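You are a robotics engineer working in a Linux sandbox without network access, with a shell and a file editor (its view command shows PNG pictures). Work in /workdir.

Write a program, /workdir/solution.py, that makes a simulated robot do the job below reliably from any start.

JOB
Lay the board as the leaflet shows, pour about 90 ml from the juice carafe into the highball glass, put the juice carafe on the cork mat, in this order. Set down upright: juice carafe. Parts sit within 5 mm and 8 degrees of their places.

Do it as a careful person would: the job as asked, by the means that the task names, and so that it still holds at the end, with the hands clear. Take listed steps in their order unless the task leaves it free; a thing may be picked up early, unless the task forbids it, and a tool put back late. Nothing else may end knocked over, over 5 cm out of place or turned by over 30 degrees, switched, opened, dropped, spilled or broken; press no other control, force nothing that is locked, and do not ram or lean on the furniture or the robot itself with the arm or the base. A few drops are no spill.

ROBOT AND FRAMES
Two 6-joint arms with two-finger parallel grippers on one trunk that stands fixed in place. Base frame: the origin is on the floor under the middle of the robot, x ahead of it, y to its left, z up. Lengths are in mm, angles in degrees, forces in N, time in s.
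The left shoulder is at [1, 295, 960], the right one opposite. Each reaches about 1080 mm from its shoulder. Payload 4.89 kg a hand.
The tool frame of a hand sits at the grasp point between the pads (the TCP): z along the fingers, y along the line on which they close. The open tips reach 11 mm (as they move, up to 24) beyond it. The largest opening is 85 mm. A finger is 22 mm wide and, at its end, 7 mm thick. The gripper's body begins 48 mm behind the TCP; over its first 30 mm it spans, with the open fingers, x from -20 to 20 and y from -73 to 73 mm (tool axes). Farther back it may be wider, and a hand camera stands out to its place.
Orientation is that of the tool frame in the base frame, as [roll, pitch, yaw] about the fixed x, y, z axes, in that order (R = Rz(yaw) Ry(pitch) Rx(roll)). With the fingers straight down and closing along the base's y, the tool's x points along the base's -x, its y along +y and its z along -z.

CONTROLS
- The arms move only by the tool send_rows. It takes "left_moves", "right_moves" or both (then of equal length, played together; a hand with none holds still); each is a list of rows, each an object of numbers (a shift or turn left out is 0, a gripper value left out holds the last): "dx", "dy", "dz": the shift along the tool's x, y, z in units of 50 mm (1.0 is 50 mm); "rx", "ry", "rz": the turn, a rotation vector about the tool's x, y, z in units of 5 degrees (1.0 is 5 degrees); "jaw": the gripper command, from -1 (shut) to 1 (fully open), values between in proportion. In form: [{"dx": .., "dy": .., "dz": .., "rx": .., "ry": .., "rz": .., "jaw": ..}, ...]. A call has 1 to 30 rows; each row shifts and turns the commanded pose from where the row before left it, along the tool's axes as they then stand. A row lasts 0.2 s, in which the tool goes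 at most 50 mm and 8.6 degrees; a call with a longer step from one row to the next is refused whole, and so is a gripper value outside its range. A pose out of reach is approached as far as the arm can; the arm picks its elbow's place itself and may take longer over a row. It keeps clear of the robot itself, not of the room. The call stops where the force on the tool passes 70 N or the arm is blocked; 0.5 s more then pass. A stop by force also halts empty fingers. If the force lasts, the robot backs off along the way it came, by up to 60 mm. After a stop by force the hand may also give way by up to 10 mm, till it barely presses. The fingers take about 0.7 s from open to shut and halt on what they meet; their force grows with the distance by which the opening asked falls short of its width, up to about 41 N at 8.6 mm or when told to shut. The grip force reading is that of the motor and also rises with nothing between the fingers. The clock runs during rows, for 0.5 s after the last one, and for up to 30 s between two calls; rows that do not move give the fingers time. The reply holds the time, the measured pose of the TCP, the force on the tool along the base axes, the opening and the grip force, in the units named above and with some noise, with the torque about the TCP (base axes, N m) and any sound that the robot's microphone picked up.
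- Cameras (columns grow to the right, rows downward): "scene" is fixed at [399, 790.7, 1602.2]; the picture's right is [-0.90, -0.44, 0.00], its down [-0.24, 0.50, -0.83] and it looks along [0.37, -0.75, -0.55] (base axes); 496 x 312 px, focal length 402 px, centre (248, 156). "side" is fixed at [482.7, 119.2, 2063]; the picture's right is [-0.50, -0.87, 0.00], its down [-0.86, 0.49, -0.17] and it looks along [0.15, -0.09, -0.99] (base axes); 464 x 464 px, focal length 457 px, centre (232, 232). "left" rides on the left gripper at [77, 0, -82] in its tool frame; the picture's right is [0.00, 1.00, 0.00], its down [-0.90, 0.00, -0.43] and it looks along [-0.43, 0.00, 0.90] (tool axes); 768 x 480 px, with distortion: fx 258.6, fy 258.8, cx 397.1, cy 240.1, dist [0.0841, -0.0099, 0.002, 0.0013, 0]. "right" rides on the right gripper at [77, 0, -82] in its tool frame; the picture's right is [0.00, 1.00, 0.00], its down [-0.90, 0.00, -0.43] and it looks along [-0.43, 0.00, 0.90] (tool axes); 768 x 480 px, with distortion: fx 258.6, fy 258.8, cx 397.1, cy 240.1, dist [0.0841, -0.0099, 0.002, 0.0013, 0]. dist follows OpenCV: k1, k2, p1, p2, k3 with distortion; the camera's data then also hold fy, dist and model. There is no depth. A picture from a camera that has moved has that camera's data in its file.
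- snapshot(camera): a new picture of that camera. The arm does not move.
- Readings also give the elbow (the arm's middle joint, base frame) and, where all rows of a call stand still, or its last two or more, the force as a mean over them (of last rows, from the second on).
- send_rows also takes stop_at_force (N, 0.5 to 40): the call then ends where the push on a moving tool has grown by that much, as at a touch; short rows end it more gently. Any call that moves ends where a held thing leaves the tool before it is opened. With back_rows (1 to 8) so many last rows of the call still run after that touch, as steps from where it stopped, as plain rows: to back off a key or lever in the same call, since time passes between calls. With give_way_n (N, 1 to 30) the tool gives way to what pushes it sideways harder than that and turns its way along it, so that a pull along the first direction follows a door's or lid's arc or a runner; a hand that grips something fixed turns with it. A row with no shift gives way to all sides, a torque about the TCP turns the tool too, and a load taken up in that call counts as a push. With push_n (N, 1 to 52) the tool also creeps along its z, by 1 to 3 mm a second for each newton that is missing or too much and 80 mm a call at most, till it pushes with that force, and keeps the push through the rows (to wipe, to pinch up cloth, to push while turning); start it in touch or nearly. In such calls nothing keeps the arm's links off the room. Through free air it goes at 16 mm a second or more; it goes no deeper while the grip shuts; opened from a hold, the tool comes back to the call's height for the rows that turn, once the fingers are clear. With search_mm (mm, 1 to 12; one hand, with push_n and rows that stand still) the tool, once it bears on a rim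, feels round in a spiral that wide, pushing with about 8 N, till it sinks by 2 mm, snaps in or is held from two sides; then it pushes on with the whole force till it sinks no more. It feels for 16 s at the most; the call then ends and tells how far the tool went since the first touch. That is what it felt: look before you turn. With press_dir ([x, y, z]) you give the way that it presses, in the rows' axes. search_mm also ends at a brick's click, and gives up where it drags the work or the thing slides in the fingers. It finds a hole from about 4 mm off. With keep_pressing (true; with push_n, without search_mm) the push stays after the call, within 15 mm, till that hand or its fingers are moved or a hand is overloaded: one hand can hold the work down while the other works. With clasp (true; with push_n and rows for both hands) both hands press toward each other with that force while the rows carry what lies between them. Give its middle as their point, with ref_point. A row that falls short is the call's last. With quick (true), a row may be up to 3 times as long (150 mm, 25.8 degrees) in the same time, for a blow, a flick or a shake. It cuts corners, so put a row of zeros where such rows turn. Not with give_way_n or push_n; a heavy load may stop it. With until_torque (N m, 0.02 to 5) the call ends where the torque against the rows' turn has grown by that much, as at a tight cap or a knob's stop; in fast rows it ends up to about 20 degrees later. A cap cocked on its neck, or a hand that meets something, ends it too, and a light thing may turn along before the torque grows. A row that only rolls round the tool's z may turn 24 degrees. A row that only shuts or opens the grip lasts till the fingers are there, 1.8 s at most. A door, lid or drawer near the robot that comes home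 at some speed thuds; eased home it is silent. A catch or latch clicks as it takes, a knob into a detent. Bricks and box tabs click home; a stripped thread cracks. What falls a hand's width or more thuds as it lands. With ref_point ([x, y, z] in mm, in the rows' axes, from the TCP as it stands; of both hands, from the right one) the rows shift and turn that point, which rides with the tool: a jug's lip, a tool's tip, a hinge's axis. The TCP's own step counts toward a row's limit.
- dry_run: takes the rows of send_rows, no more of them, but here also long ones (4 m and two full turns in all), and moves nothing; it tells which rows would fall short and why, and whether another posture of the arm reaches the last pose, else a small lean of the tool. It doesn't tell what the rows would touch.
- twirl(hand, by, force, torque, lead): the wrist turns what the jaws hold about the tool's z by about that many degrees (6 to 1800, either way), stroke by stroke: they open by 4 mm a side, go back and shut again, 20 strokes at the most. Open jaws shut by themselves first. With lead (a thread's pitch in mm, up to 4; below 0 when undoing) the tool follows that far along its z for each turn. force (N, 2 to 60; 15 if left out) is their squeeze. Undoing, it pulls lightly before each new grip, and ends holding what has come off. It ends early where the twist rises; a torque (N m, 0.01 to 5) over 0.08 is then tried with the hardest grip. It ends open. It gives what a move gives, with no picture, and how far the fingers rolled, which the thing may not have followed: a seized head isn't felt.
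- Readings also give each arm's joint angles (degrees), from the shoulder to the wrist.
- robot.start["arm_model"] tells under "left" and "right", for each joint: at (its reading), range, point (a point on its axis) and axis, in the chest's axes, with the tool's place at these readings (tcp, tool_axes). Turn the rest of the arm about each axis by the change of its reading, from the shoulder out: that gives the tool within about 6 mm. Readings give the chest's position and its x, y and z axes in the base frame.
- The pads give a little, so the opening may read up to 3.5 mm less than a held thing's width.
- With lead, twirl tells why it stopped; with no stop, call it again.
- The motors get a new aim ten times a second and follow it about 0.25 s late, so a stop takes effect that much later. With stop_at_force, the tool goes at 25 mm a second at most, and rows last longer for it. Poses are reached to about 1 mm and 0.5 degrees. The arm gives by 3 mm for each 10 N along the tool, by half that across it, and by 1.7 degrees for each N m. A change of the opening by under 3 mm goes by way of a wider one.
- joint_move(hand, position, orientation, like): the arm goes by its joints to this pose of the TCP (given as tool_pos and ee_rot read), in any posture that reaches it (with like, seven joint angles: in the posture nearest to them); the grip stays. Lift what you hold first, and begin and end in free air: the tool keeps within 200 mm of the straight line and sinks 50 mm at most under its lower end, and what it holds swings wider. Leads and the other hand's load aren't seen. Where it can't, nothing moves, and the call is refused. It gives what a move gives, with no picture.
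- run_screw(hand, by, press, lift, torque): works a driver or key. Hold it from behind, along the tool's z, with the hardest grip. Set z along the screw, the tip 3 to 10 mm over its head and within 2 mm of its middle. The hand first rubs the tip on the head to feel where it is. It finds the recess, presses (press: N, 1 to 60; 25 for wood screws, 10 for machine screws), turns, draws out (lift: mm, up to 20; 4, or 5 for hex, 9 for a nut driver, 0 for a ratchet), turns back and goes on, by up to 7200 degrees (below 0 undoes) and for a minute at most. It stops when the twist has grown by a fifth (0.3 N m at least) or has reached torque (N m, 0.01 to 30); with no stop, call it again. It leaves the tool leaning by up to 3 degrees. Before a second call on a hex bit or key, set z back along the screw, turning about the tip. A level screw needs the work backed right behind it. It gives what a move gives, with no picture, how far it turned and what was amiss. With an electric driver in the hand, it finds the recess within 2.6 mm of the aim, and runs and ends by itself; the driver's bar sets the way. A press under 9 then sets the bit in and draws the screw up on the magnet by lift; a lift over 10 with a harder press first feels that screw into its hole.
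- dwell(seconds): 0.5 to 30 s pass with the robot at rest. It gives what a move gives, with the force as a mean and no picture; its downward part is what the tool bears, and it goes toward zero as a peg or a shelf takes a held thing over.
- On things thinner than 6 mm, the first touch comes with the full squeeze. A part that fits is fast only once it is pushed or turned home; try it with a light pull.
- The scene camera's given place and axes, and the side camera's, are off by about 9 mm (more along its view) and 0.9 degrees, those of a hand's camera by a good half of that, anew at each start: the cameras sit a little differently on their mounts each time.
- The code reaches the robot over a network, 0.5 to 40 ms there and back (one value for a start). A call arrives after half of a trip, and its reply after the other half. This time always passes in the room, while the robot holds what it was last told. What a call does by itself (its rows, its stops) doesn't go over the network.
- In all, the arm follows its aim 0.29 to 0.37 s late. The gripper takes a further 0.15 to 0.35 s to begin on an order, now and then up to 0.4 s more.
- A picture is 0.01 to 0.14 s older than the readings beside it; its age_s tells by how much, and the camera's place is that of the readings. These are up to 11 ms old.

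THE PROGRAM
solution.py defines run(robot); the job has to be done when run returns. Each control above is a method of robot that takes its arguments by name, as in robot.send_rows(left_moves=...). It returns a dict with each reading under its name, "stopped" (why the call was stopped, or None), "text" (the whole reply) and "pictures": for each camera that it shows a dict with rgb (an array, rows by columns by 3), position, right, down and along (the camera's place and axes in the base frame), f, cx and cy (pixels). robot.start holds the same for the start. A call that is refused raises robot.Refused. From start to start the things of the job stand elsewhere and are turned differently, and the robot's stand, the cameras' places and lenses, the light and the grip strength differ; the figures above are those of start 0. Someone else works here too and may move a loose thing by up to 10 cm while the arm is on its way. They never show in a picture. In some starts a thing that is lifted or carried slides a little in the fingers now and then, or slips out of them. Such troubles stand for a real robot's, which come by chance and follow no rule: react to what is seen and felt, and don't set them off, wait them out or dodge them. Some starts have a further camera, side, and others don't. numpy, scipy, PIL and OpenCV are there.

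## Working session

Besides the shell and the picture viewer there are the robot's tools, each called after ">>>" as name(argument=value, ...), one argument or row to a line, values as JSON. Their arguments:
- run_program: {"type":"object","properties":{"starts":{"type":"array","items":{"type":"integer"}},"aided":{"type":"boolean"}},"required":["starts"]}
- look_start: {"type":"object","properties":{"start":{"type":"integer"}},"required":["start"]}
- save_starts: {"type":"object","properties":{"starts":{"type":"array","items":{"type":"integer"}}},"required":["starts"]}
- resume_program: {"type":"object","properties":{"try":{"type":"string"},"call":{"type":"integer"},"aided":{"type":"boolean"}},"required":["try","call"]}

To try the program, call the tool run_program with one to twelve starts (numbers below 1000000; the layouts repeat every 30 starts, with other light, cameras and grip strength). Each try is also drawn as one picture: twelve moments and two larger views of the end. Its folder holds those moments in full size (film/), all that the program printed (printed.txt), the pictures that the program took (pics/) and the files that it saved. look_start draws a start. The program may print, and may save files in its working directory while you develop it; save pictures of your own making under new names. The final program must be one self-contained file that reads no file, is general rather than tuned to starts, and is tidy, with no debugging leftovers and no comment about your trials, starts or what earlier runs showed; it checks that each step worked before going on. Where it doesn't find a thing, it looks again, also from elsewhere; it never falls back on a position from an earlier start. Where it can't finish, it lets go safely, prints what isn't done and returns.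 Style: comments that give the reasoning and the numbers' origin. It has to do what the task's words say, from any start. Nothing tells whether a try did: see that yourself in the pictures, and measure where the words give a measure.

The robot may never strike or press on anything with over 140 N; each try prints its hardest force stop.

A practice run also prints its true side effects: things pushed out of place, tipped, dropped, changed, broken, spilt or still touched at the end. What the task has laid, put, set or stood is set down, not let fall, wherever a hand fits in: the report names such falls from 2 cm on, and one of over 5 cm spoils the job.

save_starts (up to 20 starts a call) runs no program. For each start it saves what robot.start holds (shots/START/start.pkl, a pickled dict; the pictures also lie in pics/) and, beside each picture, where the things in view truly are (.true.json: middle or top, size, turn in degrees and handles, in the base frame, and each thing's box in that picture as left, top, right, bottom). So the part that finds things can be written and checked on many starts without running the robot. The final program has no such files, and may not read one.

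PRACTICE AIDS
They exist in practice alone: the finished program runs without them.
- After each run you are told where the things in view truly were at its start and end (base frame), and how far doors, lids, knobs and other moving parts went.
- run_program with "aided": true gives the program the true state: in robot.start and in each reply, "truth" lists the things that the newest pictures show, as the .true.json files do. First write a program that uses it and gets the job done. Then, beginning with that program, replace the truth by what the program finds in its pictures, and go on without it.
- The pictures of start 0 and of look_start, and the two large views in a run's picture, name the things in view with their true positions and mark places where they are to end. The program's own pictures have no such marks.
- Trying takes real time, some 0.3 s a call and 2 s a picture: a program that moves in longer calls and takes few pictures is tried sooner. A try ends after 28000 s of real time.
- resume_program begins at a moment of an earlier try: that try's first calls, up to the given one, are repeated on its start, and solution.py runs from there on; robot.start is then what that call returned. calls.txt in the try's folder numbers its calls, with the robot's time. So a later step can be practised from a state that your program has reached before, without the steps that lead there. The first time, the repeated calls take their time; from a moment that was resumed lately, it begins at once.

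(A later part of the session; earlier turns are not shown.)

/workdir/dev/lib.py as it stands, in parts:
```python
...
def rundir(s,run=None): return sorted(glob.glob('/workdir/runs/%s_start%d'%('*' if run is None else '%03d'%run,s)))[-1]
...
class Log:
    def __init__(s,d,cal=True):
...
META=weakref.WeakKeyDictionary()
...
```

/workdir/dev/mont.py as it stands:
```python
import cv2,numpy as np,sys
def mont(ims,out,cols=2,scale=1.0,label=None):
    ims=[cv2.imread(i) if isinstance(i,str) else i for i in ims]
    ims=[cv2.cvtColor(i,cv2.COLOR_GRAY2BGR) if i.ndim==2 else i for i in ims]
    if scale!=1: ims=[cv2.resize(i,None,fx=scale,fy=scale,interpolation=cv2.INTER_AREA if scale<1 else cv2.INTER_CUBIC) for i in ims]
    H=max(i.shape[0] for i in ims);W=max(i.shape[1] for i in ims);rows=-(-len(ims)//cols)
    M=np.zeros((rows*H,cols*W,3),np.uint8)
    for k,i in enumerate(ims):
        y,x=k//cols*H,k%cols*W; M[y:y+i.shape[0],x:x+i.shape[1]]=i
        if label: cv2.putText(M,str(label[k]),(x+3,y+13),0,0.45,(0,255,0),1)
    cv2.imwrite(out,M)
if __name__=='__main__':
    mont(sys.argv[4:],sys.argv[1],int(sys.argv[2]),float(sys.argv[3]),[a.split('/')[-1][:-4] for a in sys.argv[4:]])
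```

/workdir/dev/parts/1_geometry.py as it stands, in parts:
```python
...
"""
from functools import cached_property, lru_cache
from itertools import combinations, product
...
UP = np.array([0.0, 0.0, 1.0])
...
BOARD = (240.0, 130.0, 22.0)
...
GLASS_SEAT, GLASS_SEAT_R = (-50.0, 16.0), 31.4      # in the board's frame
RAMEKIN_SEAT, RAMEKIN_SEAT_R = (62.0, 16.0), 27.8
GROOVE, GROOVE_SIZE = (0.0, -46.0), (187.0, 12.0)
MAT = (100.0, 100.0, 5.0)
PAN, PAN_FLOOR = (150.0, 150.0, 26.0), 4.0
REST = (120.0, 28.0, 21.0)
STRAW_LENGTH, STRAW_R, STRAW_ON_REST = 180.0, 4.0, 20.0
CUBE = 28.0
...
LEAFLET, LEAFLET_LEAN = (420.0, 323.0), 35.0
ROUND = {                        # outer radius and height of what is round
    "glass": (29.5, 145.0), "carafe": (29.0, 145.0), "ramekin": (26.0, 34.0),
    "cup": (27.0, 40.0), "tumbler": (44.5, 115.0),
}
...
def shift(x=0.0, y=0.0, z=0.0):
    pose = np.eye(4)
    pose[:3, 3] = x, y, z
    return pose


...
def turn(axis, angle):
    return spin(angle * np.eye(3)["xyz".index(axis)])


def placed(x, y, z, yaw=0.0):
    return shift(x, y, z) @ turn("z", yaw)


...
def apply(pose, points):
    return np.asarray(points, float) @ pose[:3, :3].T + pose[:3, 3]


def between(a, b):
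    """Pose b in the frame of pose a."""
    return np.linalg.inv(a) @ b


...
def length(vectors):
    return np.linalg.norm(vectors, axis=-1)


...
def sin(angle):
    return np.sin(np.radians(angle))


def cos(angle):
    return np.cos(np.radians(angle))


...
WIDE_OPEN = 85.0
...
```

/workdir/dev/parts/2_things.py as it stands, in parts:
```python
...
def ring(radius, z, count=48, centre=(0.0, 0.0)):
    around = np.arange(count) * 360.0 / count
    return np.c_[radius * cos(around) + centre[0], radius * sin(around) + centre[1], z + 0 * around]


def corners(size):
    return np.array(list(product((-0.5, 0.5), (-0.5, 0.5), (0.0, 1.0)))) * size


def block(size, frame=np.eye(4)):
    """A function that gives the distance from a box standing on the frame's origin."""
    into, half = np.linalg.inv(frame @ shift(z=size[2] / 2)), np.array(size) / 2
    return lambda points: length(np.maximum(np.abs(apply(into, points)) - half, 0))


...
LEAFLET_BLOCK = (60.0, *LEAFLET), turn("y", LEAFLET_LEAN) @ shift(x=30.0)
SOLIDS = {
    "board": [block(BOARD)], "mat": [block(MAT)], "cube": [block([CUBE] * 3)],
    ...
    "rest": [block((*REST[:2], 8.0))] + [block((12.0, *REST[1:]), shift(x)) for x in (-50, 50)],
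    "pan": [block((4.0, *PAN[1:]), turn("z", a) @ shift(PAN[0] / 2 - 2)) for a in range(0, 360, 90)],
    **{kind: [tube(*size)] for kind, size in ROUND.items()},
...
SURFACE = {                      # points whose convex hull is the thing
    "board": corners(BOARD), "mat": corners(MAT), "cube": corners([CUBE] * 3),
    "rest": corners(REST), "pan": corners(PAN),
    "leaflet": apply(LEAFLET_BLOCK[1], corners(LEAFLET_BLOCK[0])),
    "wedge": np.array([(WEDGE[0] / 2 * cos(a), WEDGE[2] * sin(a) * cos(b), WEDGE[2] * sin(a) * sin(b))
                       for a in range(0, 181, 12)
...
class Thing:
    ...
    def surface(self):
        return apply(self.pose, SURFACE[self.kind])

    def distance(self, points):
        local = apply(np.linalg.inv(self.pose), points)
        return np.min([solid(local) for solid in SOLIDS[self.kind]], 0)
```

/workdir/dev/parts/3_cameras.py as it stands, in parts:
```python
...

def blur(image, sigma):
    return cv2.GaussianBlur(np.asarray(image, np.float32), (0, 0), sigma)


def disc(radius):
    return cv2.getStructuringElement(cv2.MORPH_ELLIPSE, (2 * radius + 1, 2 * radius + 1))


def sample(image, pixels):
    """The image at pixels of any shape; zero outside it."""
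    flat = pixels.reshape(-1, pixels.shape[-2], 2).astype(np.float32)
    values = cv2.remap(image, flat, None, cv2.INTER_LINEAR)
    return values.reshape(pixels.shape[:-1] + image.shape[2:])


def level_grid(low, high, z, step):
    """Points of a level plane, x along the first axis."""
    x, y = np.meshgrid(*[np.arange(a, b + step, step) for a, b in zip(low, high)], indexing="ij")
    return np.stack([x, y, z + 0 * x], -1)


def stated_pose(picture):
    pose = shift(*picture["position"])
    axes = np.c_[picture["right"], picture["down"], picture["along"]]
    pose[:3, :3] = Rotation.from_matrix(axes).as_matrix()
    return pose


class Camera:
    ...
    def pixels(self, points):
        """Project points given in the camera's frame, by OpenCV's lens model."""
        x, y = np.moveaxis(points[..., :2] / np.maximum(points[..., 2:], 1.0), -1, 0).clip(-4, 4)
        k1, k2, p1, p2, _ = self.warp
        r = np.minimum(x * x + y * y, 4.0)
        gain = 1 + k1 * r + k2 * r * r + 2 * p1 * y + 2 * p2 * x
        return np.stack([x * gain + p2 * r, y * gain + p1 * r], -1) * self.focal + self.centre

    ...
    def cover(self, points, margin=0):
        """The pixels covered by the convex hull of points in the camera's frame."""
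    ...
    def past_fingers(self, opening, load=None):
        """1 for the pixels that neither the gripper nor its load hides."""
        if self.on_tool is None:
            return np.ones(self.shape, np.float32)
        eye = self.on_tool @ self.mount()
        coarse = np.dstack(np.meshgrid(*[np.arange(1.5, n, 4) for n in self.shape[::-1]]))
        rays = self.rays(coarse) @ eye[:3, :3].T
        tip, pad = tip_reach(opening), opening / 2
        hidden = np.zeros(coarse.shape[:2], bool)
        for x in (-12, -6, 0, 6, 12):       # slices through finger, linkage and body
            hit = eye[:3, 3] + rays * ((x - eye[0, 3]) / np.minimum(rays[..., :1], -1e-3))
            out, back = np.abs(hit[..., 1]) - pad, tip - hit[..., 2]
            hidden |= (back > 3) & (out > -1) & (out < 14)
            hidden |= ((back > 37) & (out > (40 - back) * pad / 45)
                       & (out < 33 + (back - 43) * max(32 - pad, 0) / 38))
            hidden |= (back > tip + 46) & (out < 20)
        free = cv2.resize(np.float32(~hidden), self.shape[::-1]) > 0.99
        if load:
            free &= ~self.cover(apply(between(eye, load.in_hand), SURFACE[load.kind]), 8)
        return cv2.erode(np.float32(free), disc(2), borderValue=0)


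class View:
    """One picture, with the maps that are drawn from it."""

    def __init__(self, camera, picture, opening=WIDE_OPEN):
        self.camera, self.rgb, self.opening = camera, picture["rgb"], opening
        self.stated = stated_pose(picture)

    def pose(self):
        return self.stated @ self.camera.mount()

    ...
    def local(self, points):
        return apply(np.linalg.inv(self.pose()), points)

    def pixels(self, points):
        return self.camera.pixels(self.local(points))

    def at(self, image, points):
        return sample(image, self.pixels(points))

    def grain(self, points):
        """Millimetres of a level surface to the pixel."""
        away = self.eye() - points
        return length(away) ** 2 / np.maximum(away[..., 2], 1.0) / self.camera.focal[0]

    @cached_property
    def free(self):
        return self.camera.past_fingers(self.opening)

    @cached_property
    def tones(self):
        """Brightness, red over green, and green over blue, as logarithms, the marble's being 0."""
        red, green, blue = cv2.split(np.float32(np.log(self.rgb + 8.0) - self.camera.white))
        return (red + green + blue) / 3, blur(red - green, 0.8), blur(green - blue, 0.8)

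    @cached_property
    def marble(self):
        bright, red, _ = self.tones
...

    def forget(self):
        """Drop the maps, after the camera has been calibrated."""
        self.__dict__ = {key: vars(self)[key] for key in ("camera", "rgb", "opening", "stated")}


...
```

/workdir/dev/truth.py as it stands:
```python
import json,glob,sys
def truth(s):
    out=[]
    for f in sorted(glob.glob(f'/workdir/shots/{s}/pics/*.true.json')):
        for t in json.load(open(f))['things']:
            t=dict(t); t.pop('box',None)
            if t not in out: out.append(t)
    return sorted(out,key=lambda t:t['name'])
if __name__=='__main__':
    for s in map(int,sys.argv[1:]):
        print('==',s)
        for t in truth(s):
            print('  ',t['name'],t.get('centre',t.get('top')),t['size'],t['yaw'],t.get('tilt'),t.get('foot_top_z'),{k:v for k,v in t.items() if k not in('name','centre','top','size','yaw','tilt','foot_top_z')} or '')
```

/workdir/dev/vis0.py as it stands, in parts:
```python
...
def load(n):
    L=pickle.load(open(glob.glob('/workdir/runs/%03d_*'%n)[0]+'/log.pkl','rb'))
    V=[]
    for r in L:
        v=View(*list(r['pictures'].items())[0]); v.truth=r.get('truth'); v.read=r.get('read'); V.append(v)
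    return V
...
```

View /workdir/v/a.png

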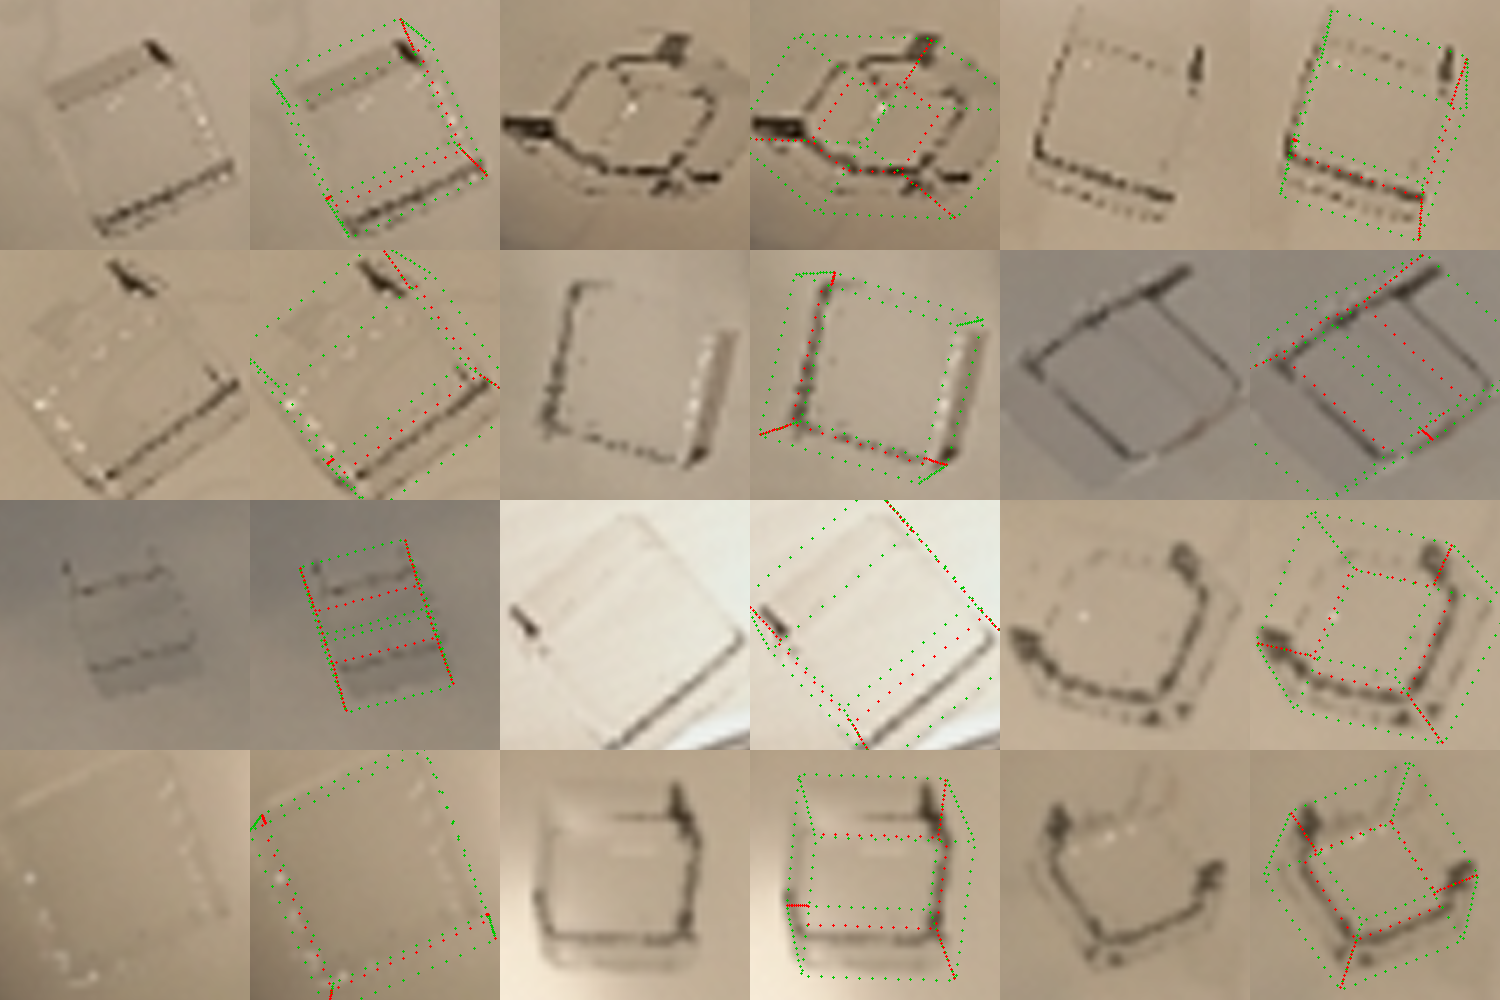

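```bash
cd /workdir; python3 - <<'E'
p='dev/parts/3_cameras.py'
s=open(p).read()
s=s.replace('''def stated_pose(picture):''','''def edge_field(tones):
    """Edges as vectors at twice their angle, so that either side may be the darker one.

    Each is scaled by the strongest edge near it: faint glass counts as much as dark wood."""
    across, down = [cv2.Scharr(blur(tones, 0.6), cv2.CV_32F, *way) / 32 for way in ((1, 0), (0, 1))]
    xx, yy, xy = [blur(np.einsum("ijk,ijk->ij", a, b), 0.7)
                  for a, b in ((across, across), (down, down), (across, down))]
    floor = 3 * np.median(xx + yy) + 0.012 ** 2         # the grain, and the marble's clouds
    return np.dstack([yy - xx, -2 * xy]) / (cv2.dilate(xx + yy, disc(2)) + floor)[..., None]


def stated_pose(picture):''')
s=s.replace('''    def forget(self):''','''    @cached_property
    def edges(self):
        return edge_field(np.dstack(self.tones))

    def forget(self):''')
open(p,'w').write(s)
E
cat > /tmp/cube2.py <<'E'
exec(open('/workdir/dev/lib.py').read())
AX=np.vstack([np.eye(3),-np.eye(3)])
def resp(v,P,A,T):
    px=v.pixels(apply(P,A)); d=v.pixels(apply(P,A+T))-px; a=2*np.arctan2(d[...,1],d[...,0]); e=sample(v.edges,px)
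    return e[...,0]*np.cos(a)+e[...,1]*np.sin(a), sample(v.dark,px)
ts=np.linspace(-8,8,5)[:,None]
offs=np.arange(-14,17,1.); bins=np.arange(-70,71,10)
H=np.zeros((2,2,len(bins),len(offs))); Cn=np.zeros((2,len(bins))); col={}
for s in (60,61,62,63,64,65,66,67,71,73,76,81):
    g=Log(rundir(s))
    for v in g.survey: v.dark=np.minimum(cv2.morphologyEx(blur(v.tones[0],.6),cv2.MORPH_BLACKHAT,disc(3))/.3,1)
    for t in g.things:
        for name,k,p in (('board','board',[(x,-25,22) for x in range(-100,101,20)]),('mat','mat',ring(30,5,8)),('glass30','glass',ring(10,26,8)),('glass85','glass',ring(10,85,8)),('carafe85','carafe',ring(10,85,8)),('almond','ramekin',ring(8,22,12)),('ramrim','ramekin',ring(24.7,34,12)),('cup','cup',ring(12,30,12)),('wedge','wedge',[(x,0,20) for x in (-15,-8,8,15)]),('straw','straw',[(x,0,0) for x in (-85,-75,-70,70,75,85)]),('rest','rest',[(x,y,6) for x in (-30,0,30) for y in (-10,10)]),('pan','pan',ring(50,4,8))):
            if t.kind==k:
                W=apply(t.pose,p)
                for v in g.survey:
                    if v.at(v.free,W).min()>.9 and v.grain(W).max()<2: col.setdefault(name,[]).append(np.median(v.at(np.dstack(v.tones),W),0))
        if t.kind!='cube': continue
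        P=t.pose@shift(z=14)
        for v in g.survey:
            if v.at(v.free,t.surface()).min()<.9 or length(v.eye()-P[:3,3])>430: continue
            eye=apply(np.linalg.inv(P),v.eye())
            for N in AX:
                if eye@N<14: continue
                for M in AX:
                    if abs(M@N)>.5: continue
                    T=np.cross(N,M); ang=np.degrees(np.arctan2(-eye@M,eye@N)); b=int(round((ang+70)/10))
                    if not 0<=b<len(bins) or abs(eye@T)>1.3*np.hypot(eye@M,eye@N): continue
                    A=14*N+offs[:,None,None]*M+ts*T
                    e,d=resp(v,P,A,T); f=int(N[2]<.5); H[0,f,b]+=e.mean(1); H[1,f,b]+=d.mean(1); Cn[f,b]+=1
H/=np.maximum(Cn,1)[None,:,:,None]; print(Cn)
ims=[cv2.resize(cv2.applyColorMap(np.uint8(np.clip(H[a,f]*400,0,255)),cv2.COLORMAP_VIRIDIS),None,fx=16,fy=16,interpolation=0) for a in (0,1) for f in (0,1)]
for im in ims: im[:,[14*16+8,28*16+8]]=255; im[7*16+8]=255
mont(ims,'/workdir/v/a.png',2,1,['edge top','edge side','dark top','dark side'])
for k,c in col.items(): print(k,len(c),*np.percentile(c,[3,50,97],0).T)
E
python3 /tmp/cube2.py
```

```text
[[ 0.  0.  7. 22. 56. 63. 83. 70. 83. 63. 56. 22.  7.  0.  0.]
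 [73. 61. 27. 12.  5. 10.  4.  6.  4. 10.  5. 12. 27. 61. 73.]]
board 14 [-0.86 -0.6  -0.5 ] [0.12 0.17 0.25] [-0.02  0.02  0.11]
glass30 34 [-2.   -0.88 -0.21] [0.33 0.6  1.99] [-0.11  0.02  0.08]
glass85 33 [-2.   -0.24  0.08] [-0.01  0.02  2.23] [-0.06  0.01  0.12]
wedge 31 [-1.29 -0.66 -0.52] [0.47 0.52 0.89] [0.06 0.75 0.89]
almond 32 [-1.78 -1.11 -0.86] [0.37 0.43 0.49] [0.25 0.31 0.46]
ramrim 29 [-0.2   0.01  0.17] [-0.02 -0.01  0.01] [-0.04 -0.02  0.  ]
carafe85 41 [-1.45 -0.88 -0.16] [0.3  0.89 1.6 ] [-0.06  0.03  0.15]
mat 38 [-0.67 -0.48 -0.36] [0.24 0.25 0.27] [0.32 0.34 0.35]
cup 30 [-1.14 -0.73  0.39] [-0.08  0.02  0.16] [-0.11  0.    0.15]
pan 14 [-0.11  0.24  0.4 ] [-0.09 -0.01  0.04] [-0.09 -0.01  0.04]
rest 18 [-1.06 -0.79 -0.4 ] [0.16 0.24 0.28] [0.02 0.14 0.23]
straw 9 [-0.45 -0.04  0.24] [0.11 0.16 0.23] [0.13 0.18 0.29]
```

View /workdir/v/a.png

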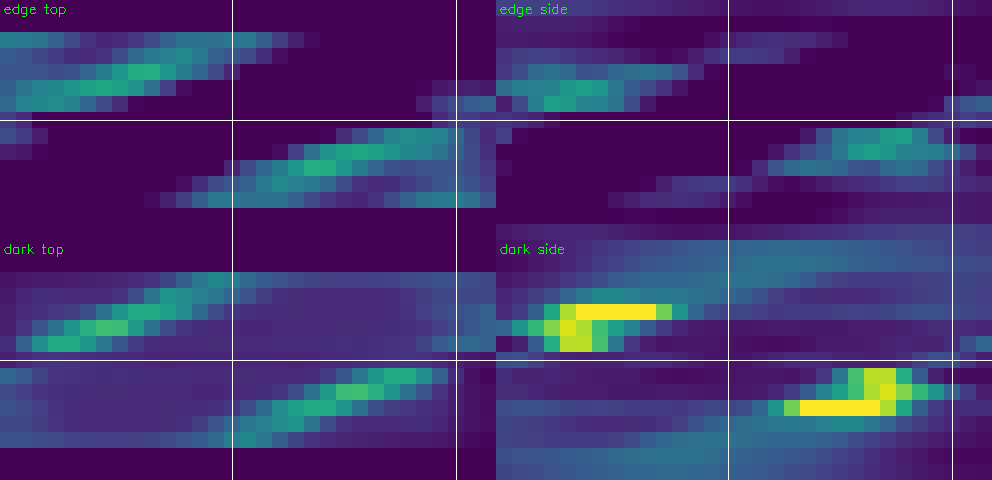

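```bash
cd /workdir; cat > /tmp/avg.py <<'E'
exec(open('/workdir/dev/lib.py').read())
def G(a,b,z,st): return level_grid((-a,-b),(a,b),z,st)
F=G(190,240,0,1.)[::-1]; F=apply(turn('y',35),np.stack([0*F[...,0],-F[...,1],F[...,0]+160],-1))
S={'leaflet':F,'board':G(130,75,22,.55).transpose(1,0,2),'pan':G(85,85,26,.5),'straw':G(100,30,0,.42).transpose(1,0,2),'carafe':G(42,42,145,.25),'glass':G(42,42,145,.25),'ramekin':G(42,42,34,.25),'cup':G(42,42,40,.25),'tumbler':G(56,56,115,1/3)}
A={k:0 for k in S};W={k:1e-6 for k in S}
for s in (60,61,62,63,64,65,66,67,71,73,76,81):
    g=Log(rundir(s))
    for t in g.things:
        if t.kind in S:
            P=apply(t.pose,S[t.kind])
            for v in g.survey:
                if length(v.eye()-t.pose[:3,3])>520: continue
                px=v.pixels(P); w=(sample(v.free,px)*(300/length(v.eye()-P))**4)[...,None]
                A[t.kind]=A[t.kind]+w*sample(np.float32(v.rgb/np.exp(v.camera.white)),px); W[t.kind]=W[t.kind]+w
ims=[np.uint8(np.clip(A[k]/W[k]*210,0,255))[:,:,::-1].copy() for k in S]
for k in ('glass','ramekin','cup','tumbler','carafe'):
    r=length(S[k][...,:2]); b=(A[k]/W[k]).mean(2); R=ROUND[k][0]; print(k,[(x.item(),int(100*b[(abs(r-x)<.25)&(S[k][...,0]<0)].mean())) for x in np.arange(R-5,R+2.1,.5)])
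b=(A['carafe']/W['carafe']).mean(2); r=np.arange(24,41,.25)
print([(a,r[sample(np.float32(b),np.c_[r*sin(a),r*cos(a)]*4+168).argmin()].item()) for a in range(-70,71,10)])
mont(ims[:4],'/workdir/v/a.png',2,1)
E
python3 /tmp/avg.py
```

```text
glass [(24.5, 76), (25.0, 76), (25.5, 75), (26.0, 69), (26.5, 59), (27.0, 49), (27.5, 40), (28.0, 37), (28.5, 39), (29.0, 46), (29.5, 53), (30.0, 61), (30.5, 68), (31.0, 73), (31.5, 76)]
ramekin [(21.0, 40), (21.5, 45), (22.0, 52), (22.5, 61), (23.0, 70), (23.5, 80), (24.0, 87), (24.5, 92), (25.0, 94), (25.5, 94), (26.0, 92), (26.5, 89), (27.0, 86), (27.5, 84), (28.0, 82)]
cup [(22.0, 66), (22.5, 66), (23.0, 66), (23.5, 66), (24.0, 66), (24.5, 66), (25.0, 66), (25.5, 67), (26.0, 68), (26.5, 69), (27.0, 70), (27.5, 72), (28.0, 73), (28.5, 74), (29.0, 75)]
tumbler [(39.5, 43), (40.0, 44), (40.5, 44), (41.0, 45), (41.5, 47), (42.0, 49), (42.5, 51), (43.0, 54), (43.5, 56), (44.0, 58), (44.5, 61), (45.0, 65), (45.5, 68), (46.0, 71), (46.5, 73)]
carafe [(24.0, 64), (24.5, 65), (25.0, 65), (25.5, 63), (26.0, 59), (26.5, 51), (27.0, 43), (27.5, 35), (28.0, 33), (28.5, 39), (29.0, 48), (29.5, 58), (30.0, 65), (30.5, 69), (31.0, 71)]
[(-70, 27.25), (-60, 27.0), (-50, 27.0), (-40, 27.25), (-30, 28.25), (-20, 29.75), (-10, 33.0), (0, 35.75), (10, 33.75), (20, 30.75), (30, 28.75), (40, 28.25), (50, 27.75), (60, 27.75), (70, 27.75)]
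```

View /workdir/v/a.png

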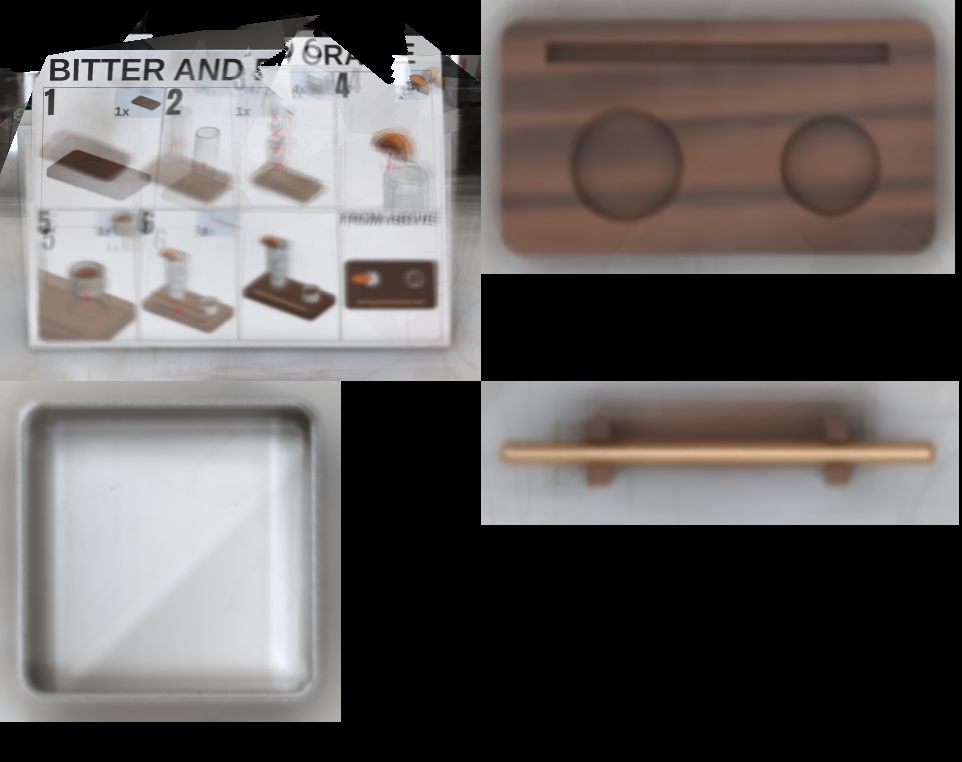

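```bash
cd /workdir; cat > /tmp/lf.py <<'E'
exec(open('/workdir/dev/lib.py').read())
F=level_grid((-15,-225),(335,225),0,1.2)[::-1]; F=apply(turn('y',35),np.stack([0*F[...,0],-F[...,1],F[...,0]],-1))
ims=[]
SS=(60,61,62,63,64,65,66,67,71,73,76,81)
for s in SS:
    g=Log(rundir(s)); t=[t for t in g.things if t.kind=='leaflet'][0]; P=apply(t.pose,F)
    print([x['size'] for v in g.survey for x in META[v]['truth'] if 'leafl' in x['name']][0],end='')
    A=0;W=1e-9
    for v in g.survey:
        px=v.pixels(P); d=v.eye()-P; w=(sample(v.free,px)*(v.local(P)[...,2]>50)*np.maximum(300*(d@(t.pose@turn('y',35))[:3,0])*-1/length(d)**2,0)**8)[...,None]
        A=A+w*sample(np.float32(v.rgb/np.exp(v.camera.white)),px); W=W+w
    ims.append(np.uint8(np.clip(A/W*210,0,255))[:,:,::-1].copy())
mont(ims,'/workdir/v/a.png',4,1,SS)
E
python3 /tmp/lf.py
```

```text
[420.0, 193.0, 265.0][420.0, 193.0, 265.0][420.0, 193.0, 265.0][420.0, 193.0, 265.0][420.0, 193.0, 265.0][420.0, 193.0, 265.0][420.0, 193.0, 265.0][420.0, 193.0, 265.0][420.0, 193.0, 265.0][420.0, 193.0, 265.0][420.0, 193.0, 265.0][420.0, 193.0, 265.0]
```

View /workdir/v/a.png

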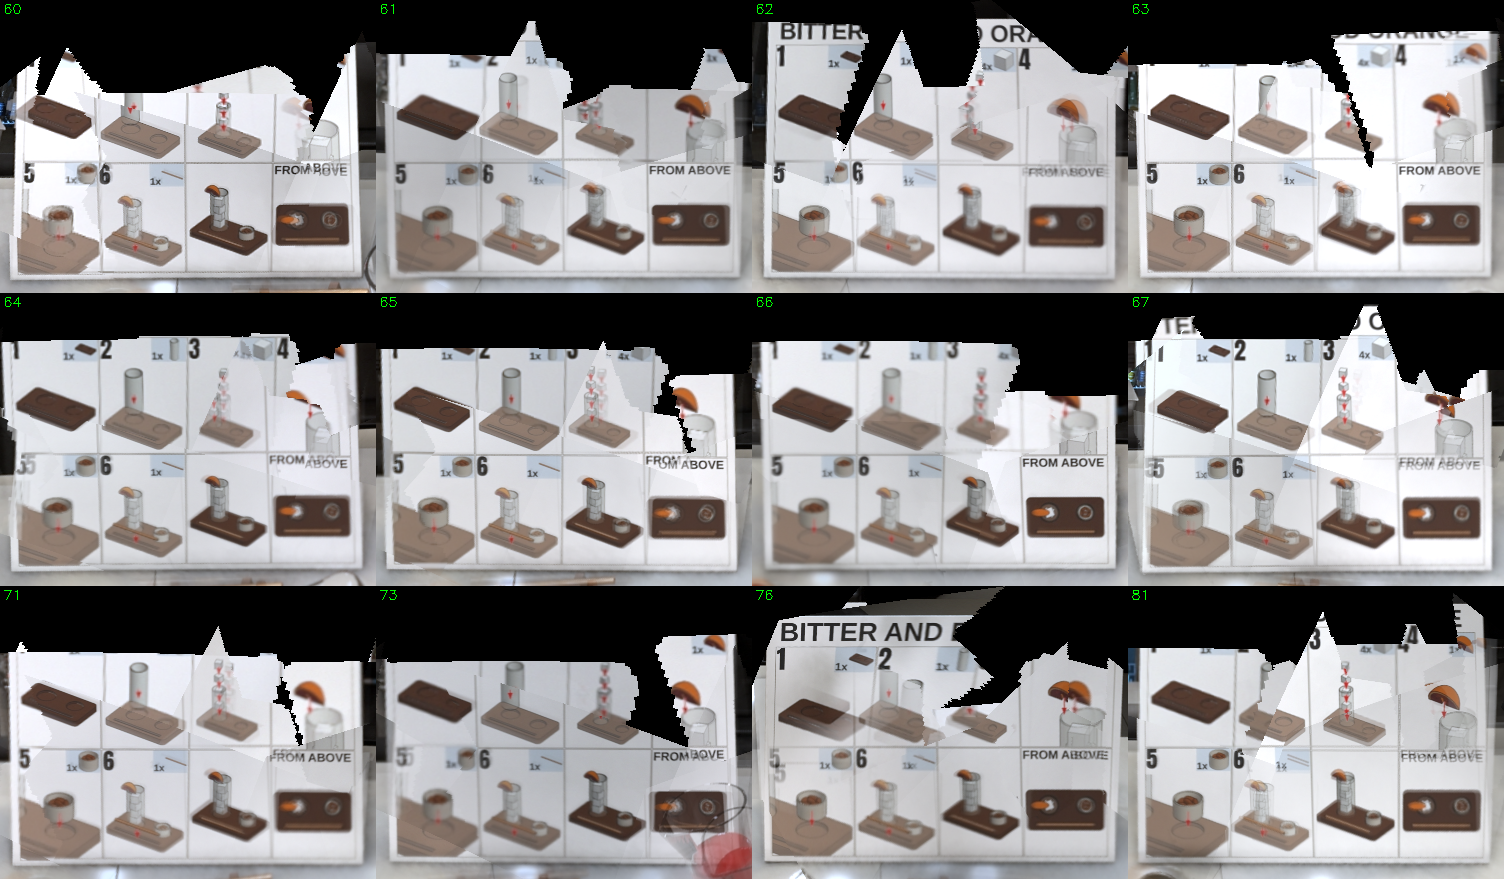

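```bash
cd /workdir; python3 - <<'E'
p='dev/parts/3_cameras.py'
s=open(p).read()
s=s.replace('''    def __init__(self, camera, picture, opening=WIDE_OPEN):
        self.camera, self.rgb, self.opening = camera, picture["rgb"], opening
        self.stated = stated_pose(picture)
''','''    def __init__(self, camera, picture, opening=WIDE_OPEN, load=None):
        self.camera, self.rgb, self.stated = camera, picture["rgb"], stated_pose(picture)
        self.grip = opening, load and apply(load.in_hand, SURFACE[load.kind])
''')
s=s.replace("self.camera.past_fingers(self.opening)","self.camera.past_fingers(*self.grip)").replace('"opening", "stated"','"grip", "stated"')
s=s.replace('''        if load:
            free &= ~self.cover(apply(between(eye, load.in_hand), SURFACE[load.kind]), 8)''','''        if load is not None:
            free &= ~self.cover(apply(np.linalg.inv(eye), load), 8)''')
s=s.replace('''    def forget(self):''','''    @cached_property
    def colours(self):
        tones = np.dstack(self.tones)
        maps = {name: cv2.inRange(tones, *zip(*ranges)) for name, ranges in COLOURS.items()}
        maps["fruit"] = maps["peel"] | maps["pulp"]
        # Ice shows only by thin dark lines, where its edges mirror the dark room.
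        bright = blur(self.tones[0], 0.6)
        ground = cv2.morphologyEx(bright, cv2.MORPH_CLOSE, disc(3))
        maps["streaks"] = np.uint8(np.clip((ground - bright - 0.05) / 0.2, 0, 1) * (ground > -0.9) * 255)
        return maps

    def shows(self, points, things):
        """1 for the points that neither the gripper nor one of the things can hide."""
        pixels = self.pixels(points)
        shown = sample(self.free, pixels) > 0.99
        column, row = np.round(pixels[shown]).astype(int).T
        heights, ranges = points[shown][:, 2], length((points[shown] - self.eye())[:, :2])
        hidden = np.zeros(len(heights), bool)
        for thing in things:
            for part in thing.parts():
                behind = ((heights < part[:, 2].max() - 2)
                          & (ranges > length((part - self.eye())[:, :2]).min() - np.ptp(part, axis=0).max() / 5))
                if behind.any():
                    hidden |= behind & self.camera.cover(self.local(part), 3)[row, column]
        shown[shown] = ~hidden
        return np.float32(shown)

    def forget(self):''')
s=s.replace('''def blur(image, sigma):''','''# Ranges of brightness, red over green and green over blue (see View.tones), sampled on the things.
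COLOURS = {
    "wood": ((-1.7, -0.35), (0.09, 0.48), (-0.08, 0.26)),
    "cork": ((-0.95, -0.15), (0.18, 0.34), (0.26, 0.44)),
    "juice": ((-3.0, 0.0), (0.36, 9.0), (-0.3, 0.17)),
    "peel": ((-2.2, 0.2), (0.33, 1.2), (0.52, 9.0)),
    "pulp": ((-3.0, 0.0), (0.6, 9.0), (-0.2, 9.0)),
    "almond": ((-2.2, -0.6), (0.3, 0.6), (0.18, 0.52)),
    "copper": ((-0.5, 0.6), (0.09, 0.32), (0.1, 0.36)),
    "china": ((-0.35, 0.4), (-0.08, 0.08), (-0.1, 0.08)),
    "steel": ((-2.0, -0.3), (-0.12, 0.16), (-0.15, 0.18)),
}


def blur(image, sigma):''')
open(p,'w').write(s)
p='dev/parts/2_things.py'
s=open(p).read()
s=s.replace('''SOLIDS = {''','''PAN_WALLS = [((5.0, *PAN[1:]), turn("z", a) @ shift(PAN[0] / 2 - 2.5)) for a in range(0, 360, 90)]
SOLIDS = {''')
s=s.replace('''[block((4.0, *PAN[1:]), turn("z", a) @ shift(PAN[0] / 2 - 2)) for a in range(0, 360, 90)]''','[block(*wall) for wall in PAN_WALLS]')
s=s.replace('''    def distance(self''','''    def parts(self):
        """The convex pieces that it is made of."""
        if self.kind == "pan":
            return [apply(self.pose @ frame, corners(size)) for size, frame in PAN_WALLS]
        return [self.surface()]

    def distance(self''')
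open(p,'w').write(s)
E
cat > dev/parts/4_finding.py <<'E'


# ---------------------------------------------------------------- finding things in pictures
# A thing is known by its marks: (feature, points in its frame, weight). The feature is a colour,
# or "edge", whose points come in pairs: the ends of short pieces of line.

def line(a, b, piece=6.0):
    points = np.linspace(a, b, max(int(length(np.subtract(a, b)) / piece), 1) + 1)
    return np.stack([points[:-1], points[1:]], 1)


def loop(points):
    return np.stack([points, np.roll(points, -1, 0)], 1)


def sides(size, z, corner=0.0, piece=6.0):
    """The straight parts of a level rectangle with rounded corners."""
    x, y = size[0] / 2, size[1] / 2
    return np.vstack([line((corner - x, k * y, z), (x - corner, k * y, z), piece) for k in (-1, 1)]
                     + [line((k * x, corner - y, z), (k * x, y - corner, z), piece) for k in (-1, 1)])


def patch(half_x, half_y, z, step):
    return level_grid((-half_x, -half_y), (half_x, half_y), z, step).reshape(-1, 3)


def rim(kind, inset):
    points = ring(ROUND[kind][0] - inset, ROUND[kind][1], 60)
    if kind == "carafe":        # the spout rises from the circle over some 30 degrees a side
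        off = np.abs(np.degrees(np.arctan2(points[:, 1], points[:, 0])))
        points[:, :2] *= 1 + np.interp(off, (0, 10, 20, 30, 40), (8.2, 5.9, 2.7, 1, 0))[:, None] / 28
    return loop(points)


def on_leaflet(a, b):
    """A line on the sheet, between points given across it and up its slope."""
    return apply(turn("y", LEAFLET_LEAN), line((0, *a), (0, *b), 14.0))


MARKS = {
    "board": [("edge", sides(BOARD, BOARD[2], 14.0), 1.0),
              ("edge", np.vstack([loop(ring(GLASS_SEAT_R, BOARD[2], 40, GLASS_SEAT)),
                                  loop(ring(RAMEKIN_SEAT_R, BOARD[2], 36, RAMEKIN_SEAT)),
                                  sides(GROOVE_SIZE, BOARD[2]) + (*GROOVE, 0)]), 1.0),
              ("wood", patch(105, 45, BOARD[2], 30), 0.5)],
    "mat": [("edge", sides(MAT, MAT[2], 3.0), 1.0), ("cork", patch(40, 40, MAT[2], 20), 0.7)],
    "glass": [("edge", np.vstack([rim("glass", 0), rim("glass", 3)]), 1.0),
              ("juice", ring(9, 24, 8), 0.3), ("juice", ring(9, 85, 8), -0.2)],
    "carafe": [("edge", np.vstack([rim("carafe", 0), rim("carafe", 3)]), 1.0),
               ("juice", ring(16, 85, 8), 0.3)],
    "tumbler": [("edge", rim("tumbler", 0), 1.0)],
    "ramekin": [("edge", rim("ramekin", 3), 1.0), ("china", ring(24.7, 34, 24), 0.3),
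                ("almond", ring(8, 22, 12), 0.5)],
    "cup": [("edge", np.vstack([rim("cup", 0), rim("cup", 2)]), 1.0), ("steel", ring(20, 40, 16), 0.3)],
    "pan": [("edge", sides(np.subtract(PAN, 3), PAN[2], 12.0), 1.0),
            ("wood", patch(60, 60, PAN[2], 30), -0.5)],
    "straw": [("edge", sides((STRAW_LENGTH, 2 * STRAW_R), 0.0)[:-2], 1.0),
              ("edge", sides((STRAW_LENGTH, 4.0), 0.0, piece=1.0)[-8:], 0.3),
              ("copper", patch(88, 0, 0.0, 4), 0.5)],
    "rest": [("wood", patch(54, 9, 6.0, 6), 1.0), ("edge", sides(REST, 6.0), 1.0)],
    "leaflet": [("edge", on_leaflet((-205, 0), (205, 0)), 1.0),
                ("edge", on_leaflet((-200, 135), (200, 135)), 1.0),
                ("wood", on_leaflet((-190, 56), (-110, 56))[:, 0], 1.0),
                ("edge", np.vstack([on_leaflet((y, 10), (y, 200)) for y in (-210, -100, 0, 100, 210)]), 2.0)],
    # These two look different from each side; their marks here serve only to come upon them.
    "wedge": [("peel", ring(5, 20, 6), 1.0)],
    "cube": [("streaks", patch(12, 12, 17.0, 3), 1.0), ("streaks", ring(30, 17.0), -1.0)],
}
SYMMETRY = {"board": 360, "mat": 90, "pan": 90, "straw": 180, "rest": 180, "leaflet": 360,
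            "carafe": 360, "wedge": 360, "cube": 90}       # the others look alike at any turn


def cube_marks(eye):
    """Through each face show the cube's far edges, drawn nearer by refraction (index 1.5)."""
    half, lines = CUBE / 2, []
    for axis, sign in product(range(3), (-1, 1)):
        normal, first, second = sign * np.roll(np.eye(3), -axis, 0)
        middle = half * (UP + normal)
        ray = (middle - eye) / length(middle - eye)
        facing = -ray @ normal
        if facing > 0.12:
            first, second = [way if way @ ray > 0 else -way for way in (first, second)]
            u, v = [half - 1 - 21 * (ray @ way) / np.sqrt(1.25 + facing ** 2) for way in (first, second)]
            corner = middle + u * first + v * second
            lines += [line(corner, corner - (10 + v) * second, 2.0),
                      line(corner, corner - (10 + u) * first, 2.0)]
    lines = np.vstack(lines)
    return [("edge", lines, 1.0), ("streaks", lines.mean(1), 1.0)]


def wedge_marks(eye):
    """The wedge's outline as seen from the eye, with fruit inside it and none outside."""
    points = SURFACE["wedge"]
    ray = (points.mean(0) - eye) / length(points.mean(0) - eye)
    first = np.cross(ray, (0.36, 0.48, 0.8))
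    flat = (points - eye) @ np.c_[first, np.cross(ray, first)] / ((points - eye) @ ray)[:, None]
    hull = points[cv2.convexHull(np.float32(flat), returnPoints=False).ravel()]
    lines = np.vstack([line(a, b, 3.0) for a, b in loop(hull)])
    outward = np.cross(lines[:, 1] - lines[:, 0], ray)
    outward *= 2.0 / length(outward)[:, None]
    return [("edge", lines, 1.0), ("fruit", lines.mean(1) - outward, 1.0),
            ("fruit", lines.mean(1) + outward, -1.0)]


def marks_of(kind, eye):
    return cube_marks(eye) if kind == "cube" else wedge_marks(eye) if kind == "wedge" else MARKS[kind]


def sample_blurred(image, pixels, sigma):
    low = np.clip(pixels.reshape(-1, 2).min(0) - 3 * sigma, 0, np.subtract(image.shape[1::-1], 2)).astype(int)
    high = np.maximum(pixels.reshape(-1, 2).max(0) + 3 * sigma, low).astype(int) + 2
    part = np.float32(image[low[1]:high[1], low[0]:high[0]])
    return sample(blur(part, sigma) if sigma > 0.4 else part, pixels - low)


def on_level(kind):
    """The moves of a thing that stays level; a unit of each shifts its outline by about 1 mm."""
    turning = 57.3 / length(SURFACE[kind][:, :2]).max() * {"carafe": 3}.get(kind, kind in SYMMETRY)
    return lambda pose, by: shift(*pose[:3, 3] + (*by[:2], 0)) @ turn("z", by[2] * turning) @ shift(*-pose[:3, 3]) @ pose


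def agreement(kind, pose, views, others, moved, offsets, softness):
    """How well the marks show (about 1 at best) for each offset from the pose, and how much
    of the thing the best view sees."""
    nudged = [moved(pose, unit) for unit in np.eye(3)]
    sums, counts, seen = {}, {}, 0.0
    for view in views:
        distance = length(view.eye() - apply(pose, SURFACE[kind].mean(0)))
        sigma = softness * view.camera.focal[0] / distance
        marks = marks_of(kind, apply(np.linalg.inv(pose), view.eye()))
        middles = [points.mean(1) if feature == "edge" else points for feature, points, _ in marks]
        shown = view.shows(apply(pose, np.vstack(middles)), others) > 0
        shown = np.split(shown, np.cumsum([len(points) for points in middles]))
        seen = max(seen, shown[0].mean())
        for k, (feature, points, _) in enumerate(marks):
            if not shown[k].any():
                continue
            here, *there = view.pixels(np.array([apply(p, middles[k][shown[k]]) for p in (pose, *nudged)]))
            pixels = here + np.tensordot(offsets, np.array(there) - here, 1)
            if feature == "edge":
                way = np.diff(view.pixels(apply(pose, points[shown[k]])), axis=1)[:, 0] @ (1, 1j)
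                way = (way / np.maximum(abs(way), 1e-6)) ** 2
                values = (sample_blurred(view.edges, pixels, sigma) * np.c_[way.real, way.imag]).sum(2)
            else:
                values = sample_blurred(view.colours[feature], pixels, sigma) / 255
            trust = (300 / distance) ** 2 / len(points)
            sums[k] = sums.get(k, 0) + trust * values.sum(1)
            counts[k] = counts.get(k, 0.1) + trust * shown[k].sum()
    weights = [weight for _, _, weight in marks]
    total = sum((weights[k] * sums[k] / counts[k] for k in sums), np.zeros(len(offsets)))
    return total / sum(w for w in weights if w > 0), seen


def fit(kind, pose, views, others=(), steps=(2.0, 0.8, 0.25), moved=None):
    """Shift and turn the pose, by ever finer steps, to where the marks agree best."""
    moved = moved or on_level(kind)
    grid = np.array(list(product(range(-3, 4), repeat=3)), float)
    views = [view for view in views if view.at(view.free, apply(pose, SURFACE[kind])).any()]
    if not views:
        return Sighting(0.0, 0.0, pose)
    for step in steps:
        scores, seen = agreement(kind, pose, views, others, moved, grid * step, 0.6 * step)
        best = (scores - 1e-4 * length(grid)).argmax()
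        pose = moved(pose, grid[best] * step)
    return Sighting(scores[best], seen, pose)


def plan_of(feature, plane, views, others):
    """A feature as the views together show it on a level plane."""
    total, count = 0.0, 0.15
    for view in views:
        pixels = np.float32(view.pixels(plane))
        if feature == "edge":
            values = sample(blur(view.edges, 1.2), pixels).view(np.complex64)[..., 0]
            way = np.sqrt(values)
            along_x, along_y = np.gradient(pixels.view(np.complex64)[..., 0])
            way = (way * along_y.conj()).imag - 1j * (way * along_x.conj()).imag
            values = abs(values) * (way / (abs(way) + 1e-9)) ** 2
        else:
            values = sample(blur(view.colours[feature], 1.2), pixels) / 255
        trust = view.shows(plane, others) * np.minimum(300 / length(plane - view.eye()), 1) ** 2
        total, count = total + trust * values, count + trust
    return total / count


def guesses(kind, area, z, views, others, count):
    """The likeliest poses in the area for a thing at height z, by its level marks."""
    step = 3.0
    plane = level_grid(area.min(0)[:2] - 60, area.max(0)[:2] + 60, z, step)
    marks = [mark for mark in MARKS[kind] if np.ptp(mark[1][..., 2]) < 1]
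    plans = {key: plan_of(key[0], plane + key[1] * UP, views, others)
             for key in {(feature, points.flat[2]) for feature, points, _ in marks}}
    size = max(length(points[..., :2]).max() for _, points, _ in marks)
    half = int(size / step) + 2
    best, best_yaw = np.full(plane.shape[:2], -np.inf), np.zeros(plane.shape[:2])
    for yaw in np.arange(0, SYMMETRY.get(kind, 1) if marks[0][0] == "edge" else 1, 360 / size):
        score = 0.0
        for feature, points, weight in marks:
            flat = apply(turn("z", yaw), points) @ (1, 1j, 0)
            values = np.ones(len(flat))
            if feature == "edge":
                flat, values = flat.mean(1), np.exp(2j * np.angle(flat[:, 1] - flat[:, 0]))
            stencil = np.zeros((2 * half + 1,) * 2, complex)
            cells = np.round([flat.real / step, flat.imag / step]).astype(int) + half
            np.add.at(stencil, tuple(cells), values * weight / len(values))
            for part in (np.real, np.imag) if feature == "edge" else (np.real,):
                score = score + cv2.filter2D(np.float32(part(plans[feature, points.flat[2]])), -1,
                                             np.float32(part(stencil)), borderType=cv2.BORDER_CONSTANT)
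        best_yaw[score > best] = yaw
        best = np.maximum(best, score)
    poses = []
    for _ in range(count):
        cell = np.unravel_index(best.argmax(), best.shape)
        poses.append(placed(*plane[cell], best_yaw[cell]))
        best[length(plane - plane[cell]) < 26] = -np.inf
    return poses
E
python3 - <<'E'
p='/workdir/dev/parts/1_geometry.py'
s=open(p).read()
s=s.replace("from functools","from collections import namedtuple\nfrom functools")
open(p,'w').write(s)
p='/workdir/dev/parts/4_finding.py'
s=open(p).read()
s=s.replace("def line(a, b, piece",'Sighting = namedtuple("Sighting", "score seen pose")\n\n\ndef line(a, b, piece')
open(p,'w').write(s)
E
cat > /tmp/lf2.py <<'E'
exec(open('/workdir/dev/lib.py').read())
G=[Log(rundir(s)) for s in (62,67,76,64)]
F0=level_grid((10,-200),(250,200),0,2.); F0=np.stack([0*F0[...,0],F0[...,1],F0[...,0]],-1)
def cost(x,ret=False,F0=F0):
    c=0;out=[]
    for g in G:
        t=[t for t in g.things if t.kind=='leaflet'][0]; P=apply(t.pose@shift(x[1])@turn('y',x[0]),F0)
        I=np.array([v.at(v.tones[0],P) for v in g.survey]); W=np.array([v.at(v.free,P)*(300/length(P-v.eye()))**2 for v in g.survey])
        m=(I*W).sum(0)/(W.sum(0)+1e-6); c+=(np.abs(I-m)*W).sum()/W.sum(); out.append(m)
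    return np.mean(out,0) if ret else c
r=minimize(cost,[38,2],method='Nelder-Mead',options=dict(xatol=.1,fatol=1e-4,initial_simplex=[[38,2],[40,2],[38,6]])); print(r.x)
F=level_grid((-20,-230),(330,230),0,1.); m=cost(r.x,True,np.stack([0*F[...,0],F[...,1],F[...,0]],-1))
from scipy.signal import find_peaks
a=np.median(m[:,40:-40],1); print(find_peaks(-a,prominence=.03)[0]-20); a=np.median(m[30:200],0); print(find_peaks(-a,prominence=.03)[0]-230)
print(np.flatnonzero(m[:,50:110].mean(1)<-.6)[[0,1]]-20, np.flatnonzero(m[:150,50:110].mean(1)<-.6)[-1]-20)
E
python3 /tmp/lf2.py
```

```text
[29.93 -2.1 ]
[  2  11  52 143 172 274 310]
[-214 -201 -188 -175 -149 -114 -101  -31    0   37   71  102  137  193  219]
[46 47] 93
```

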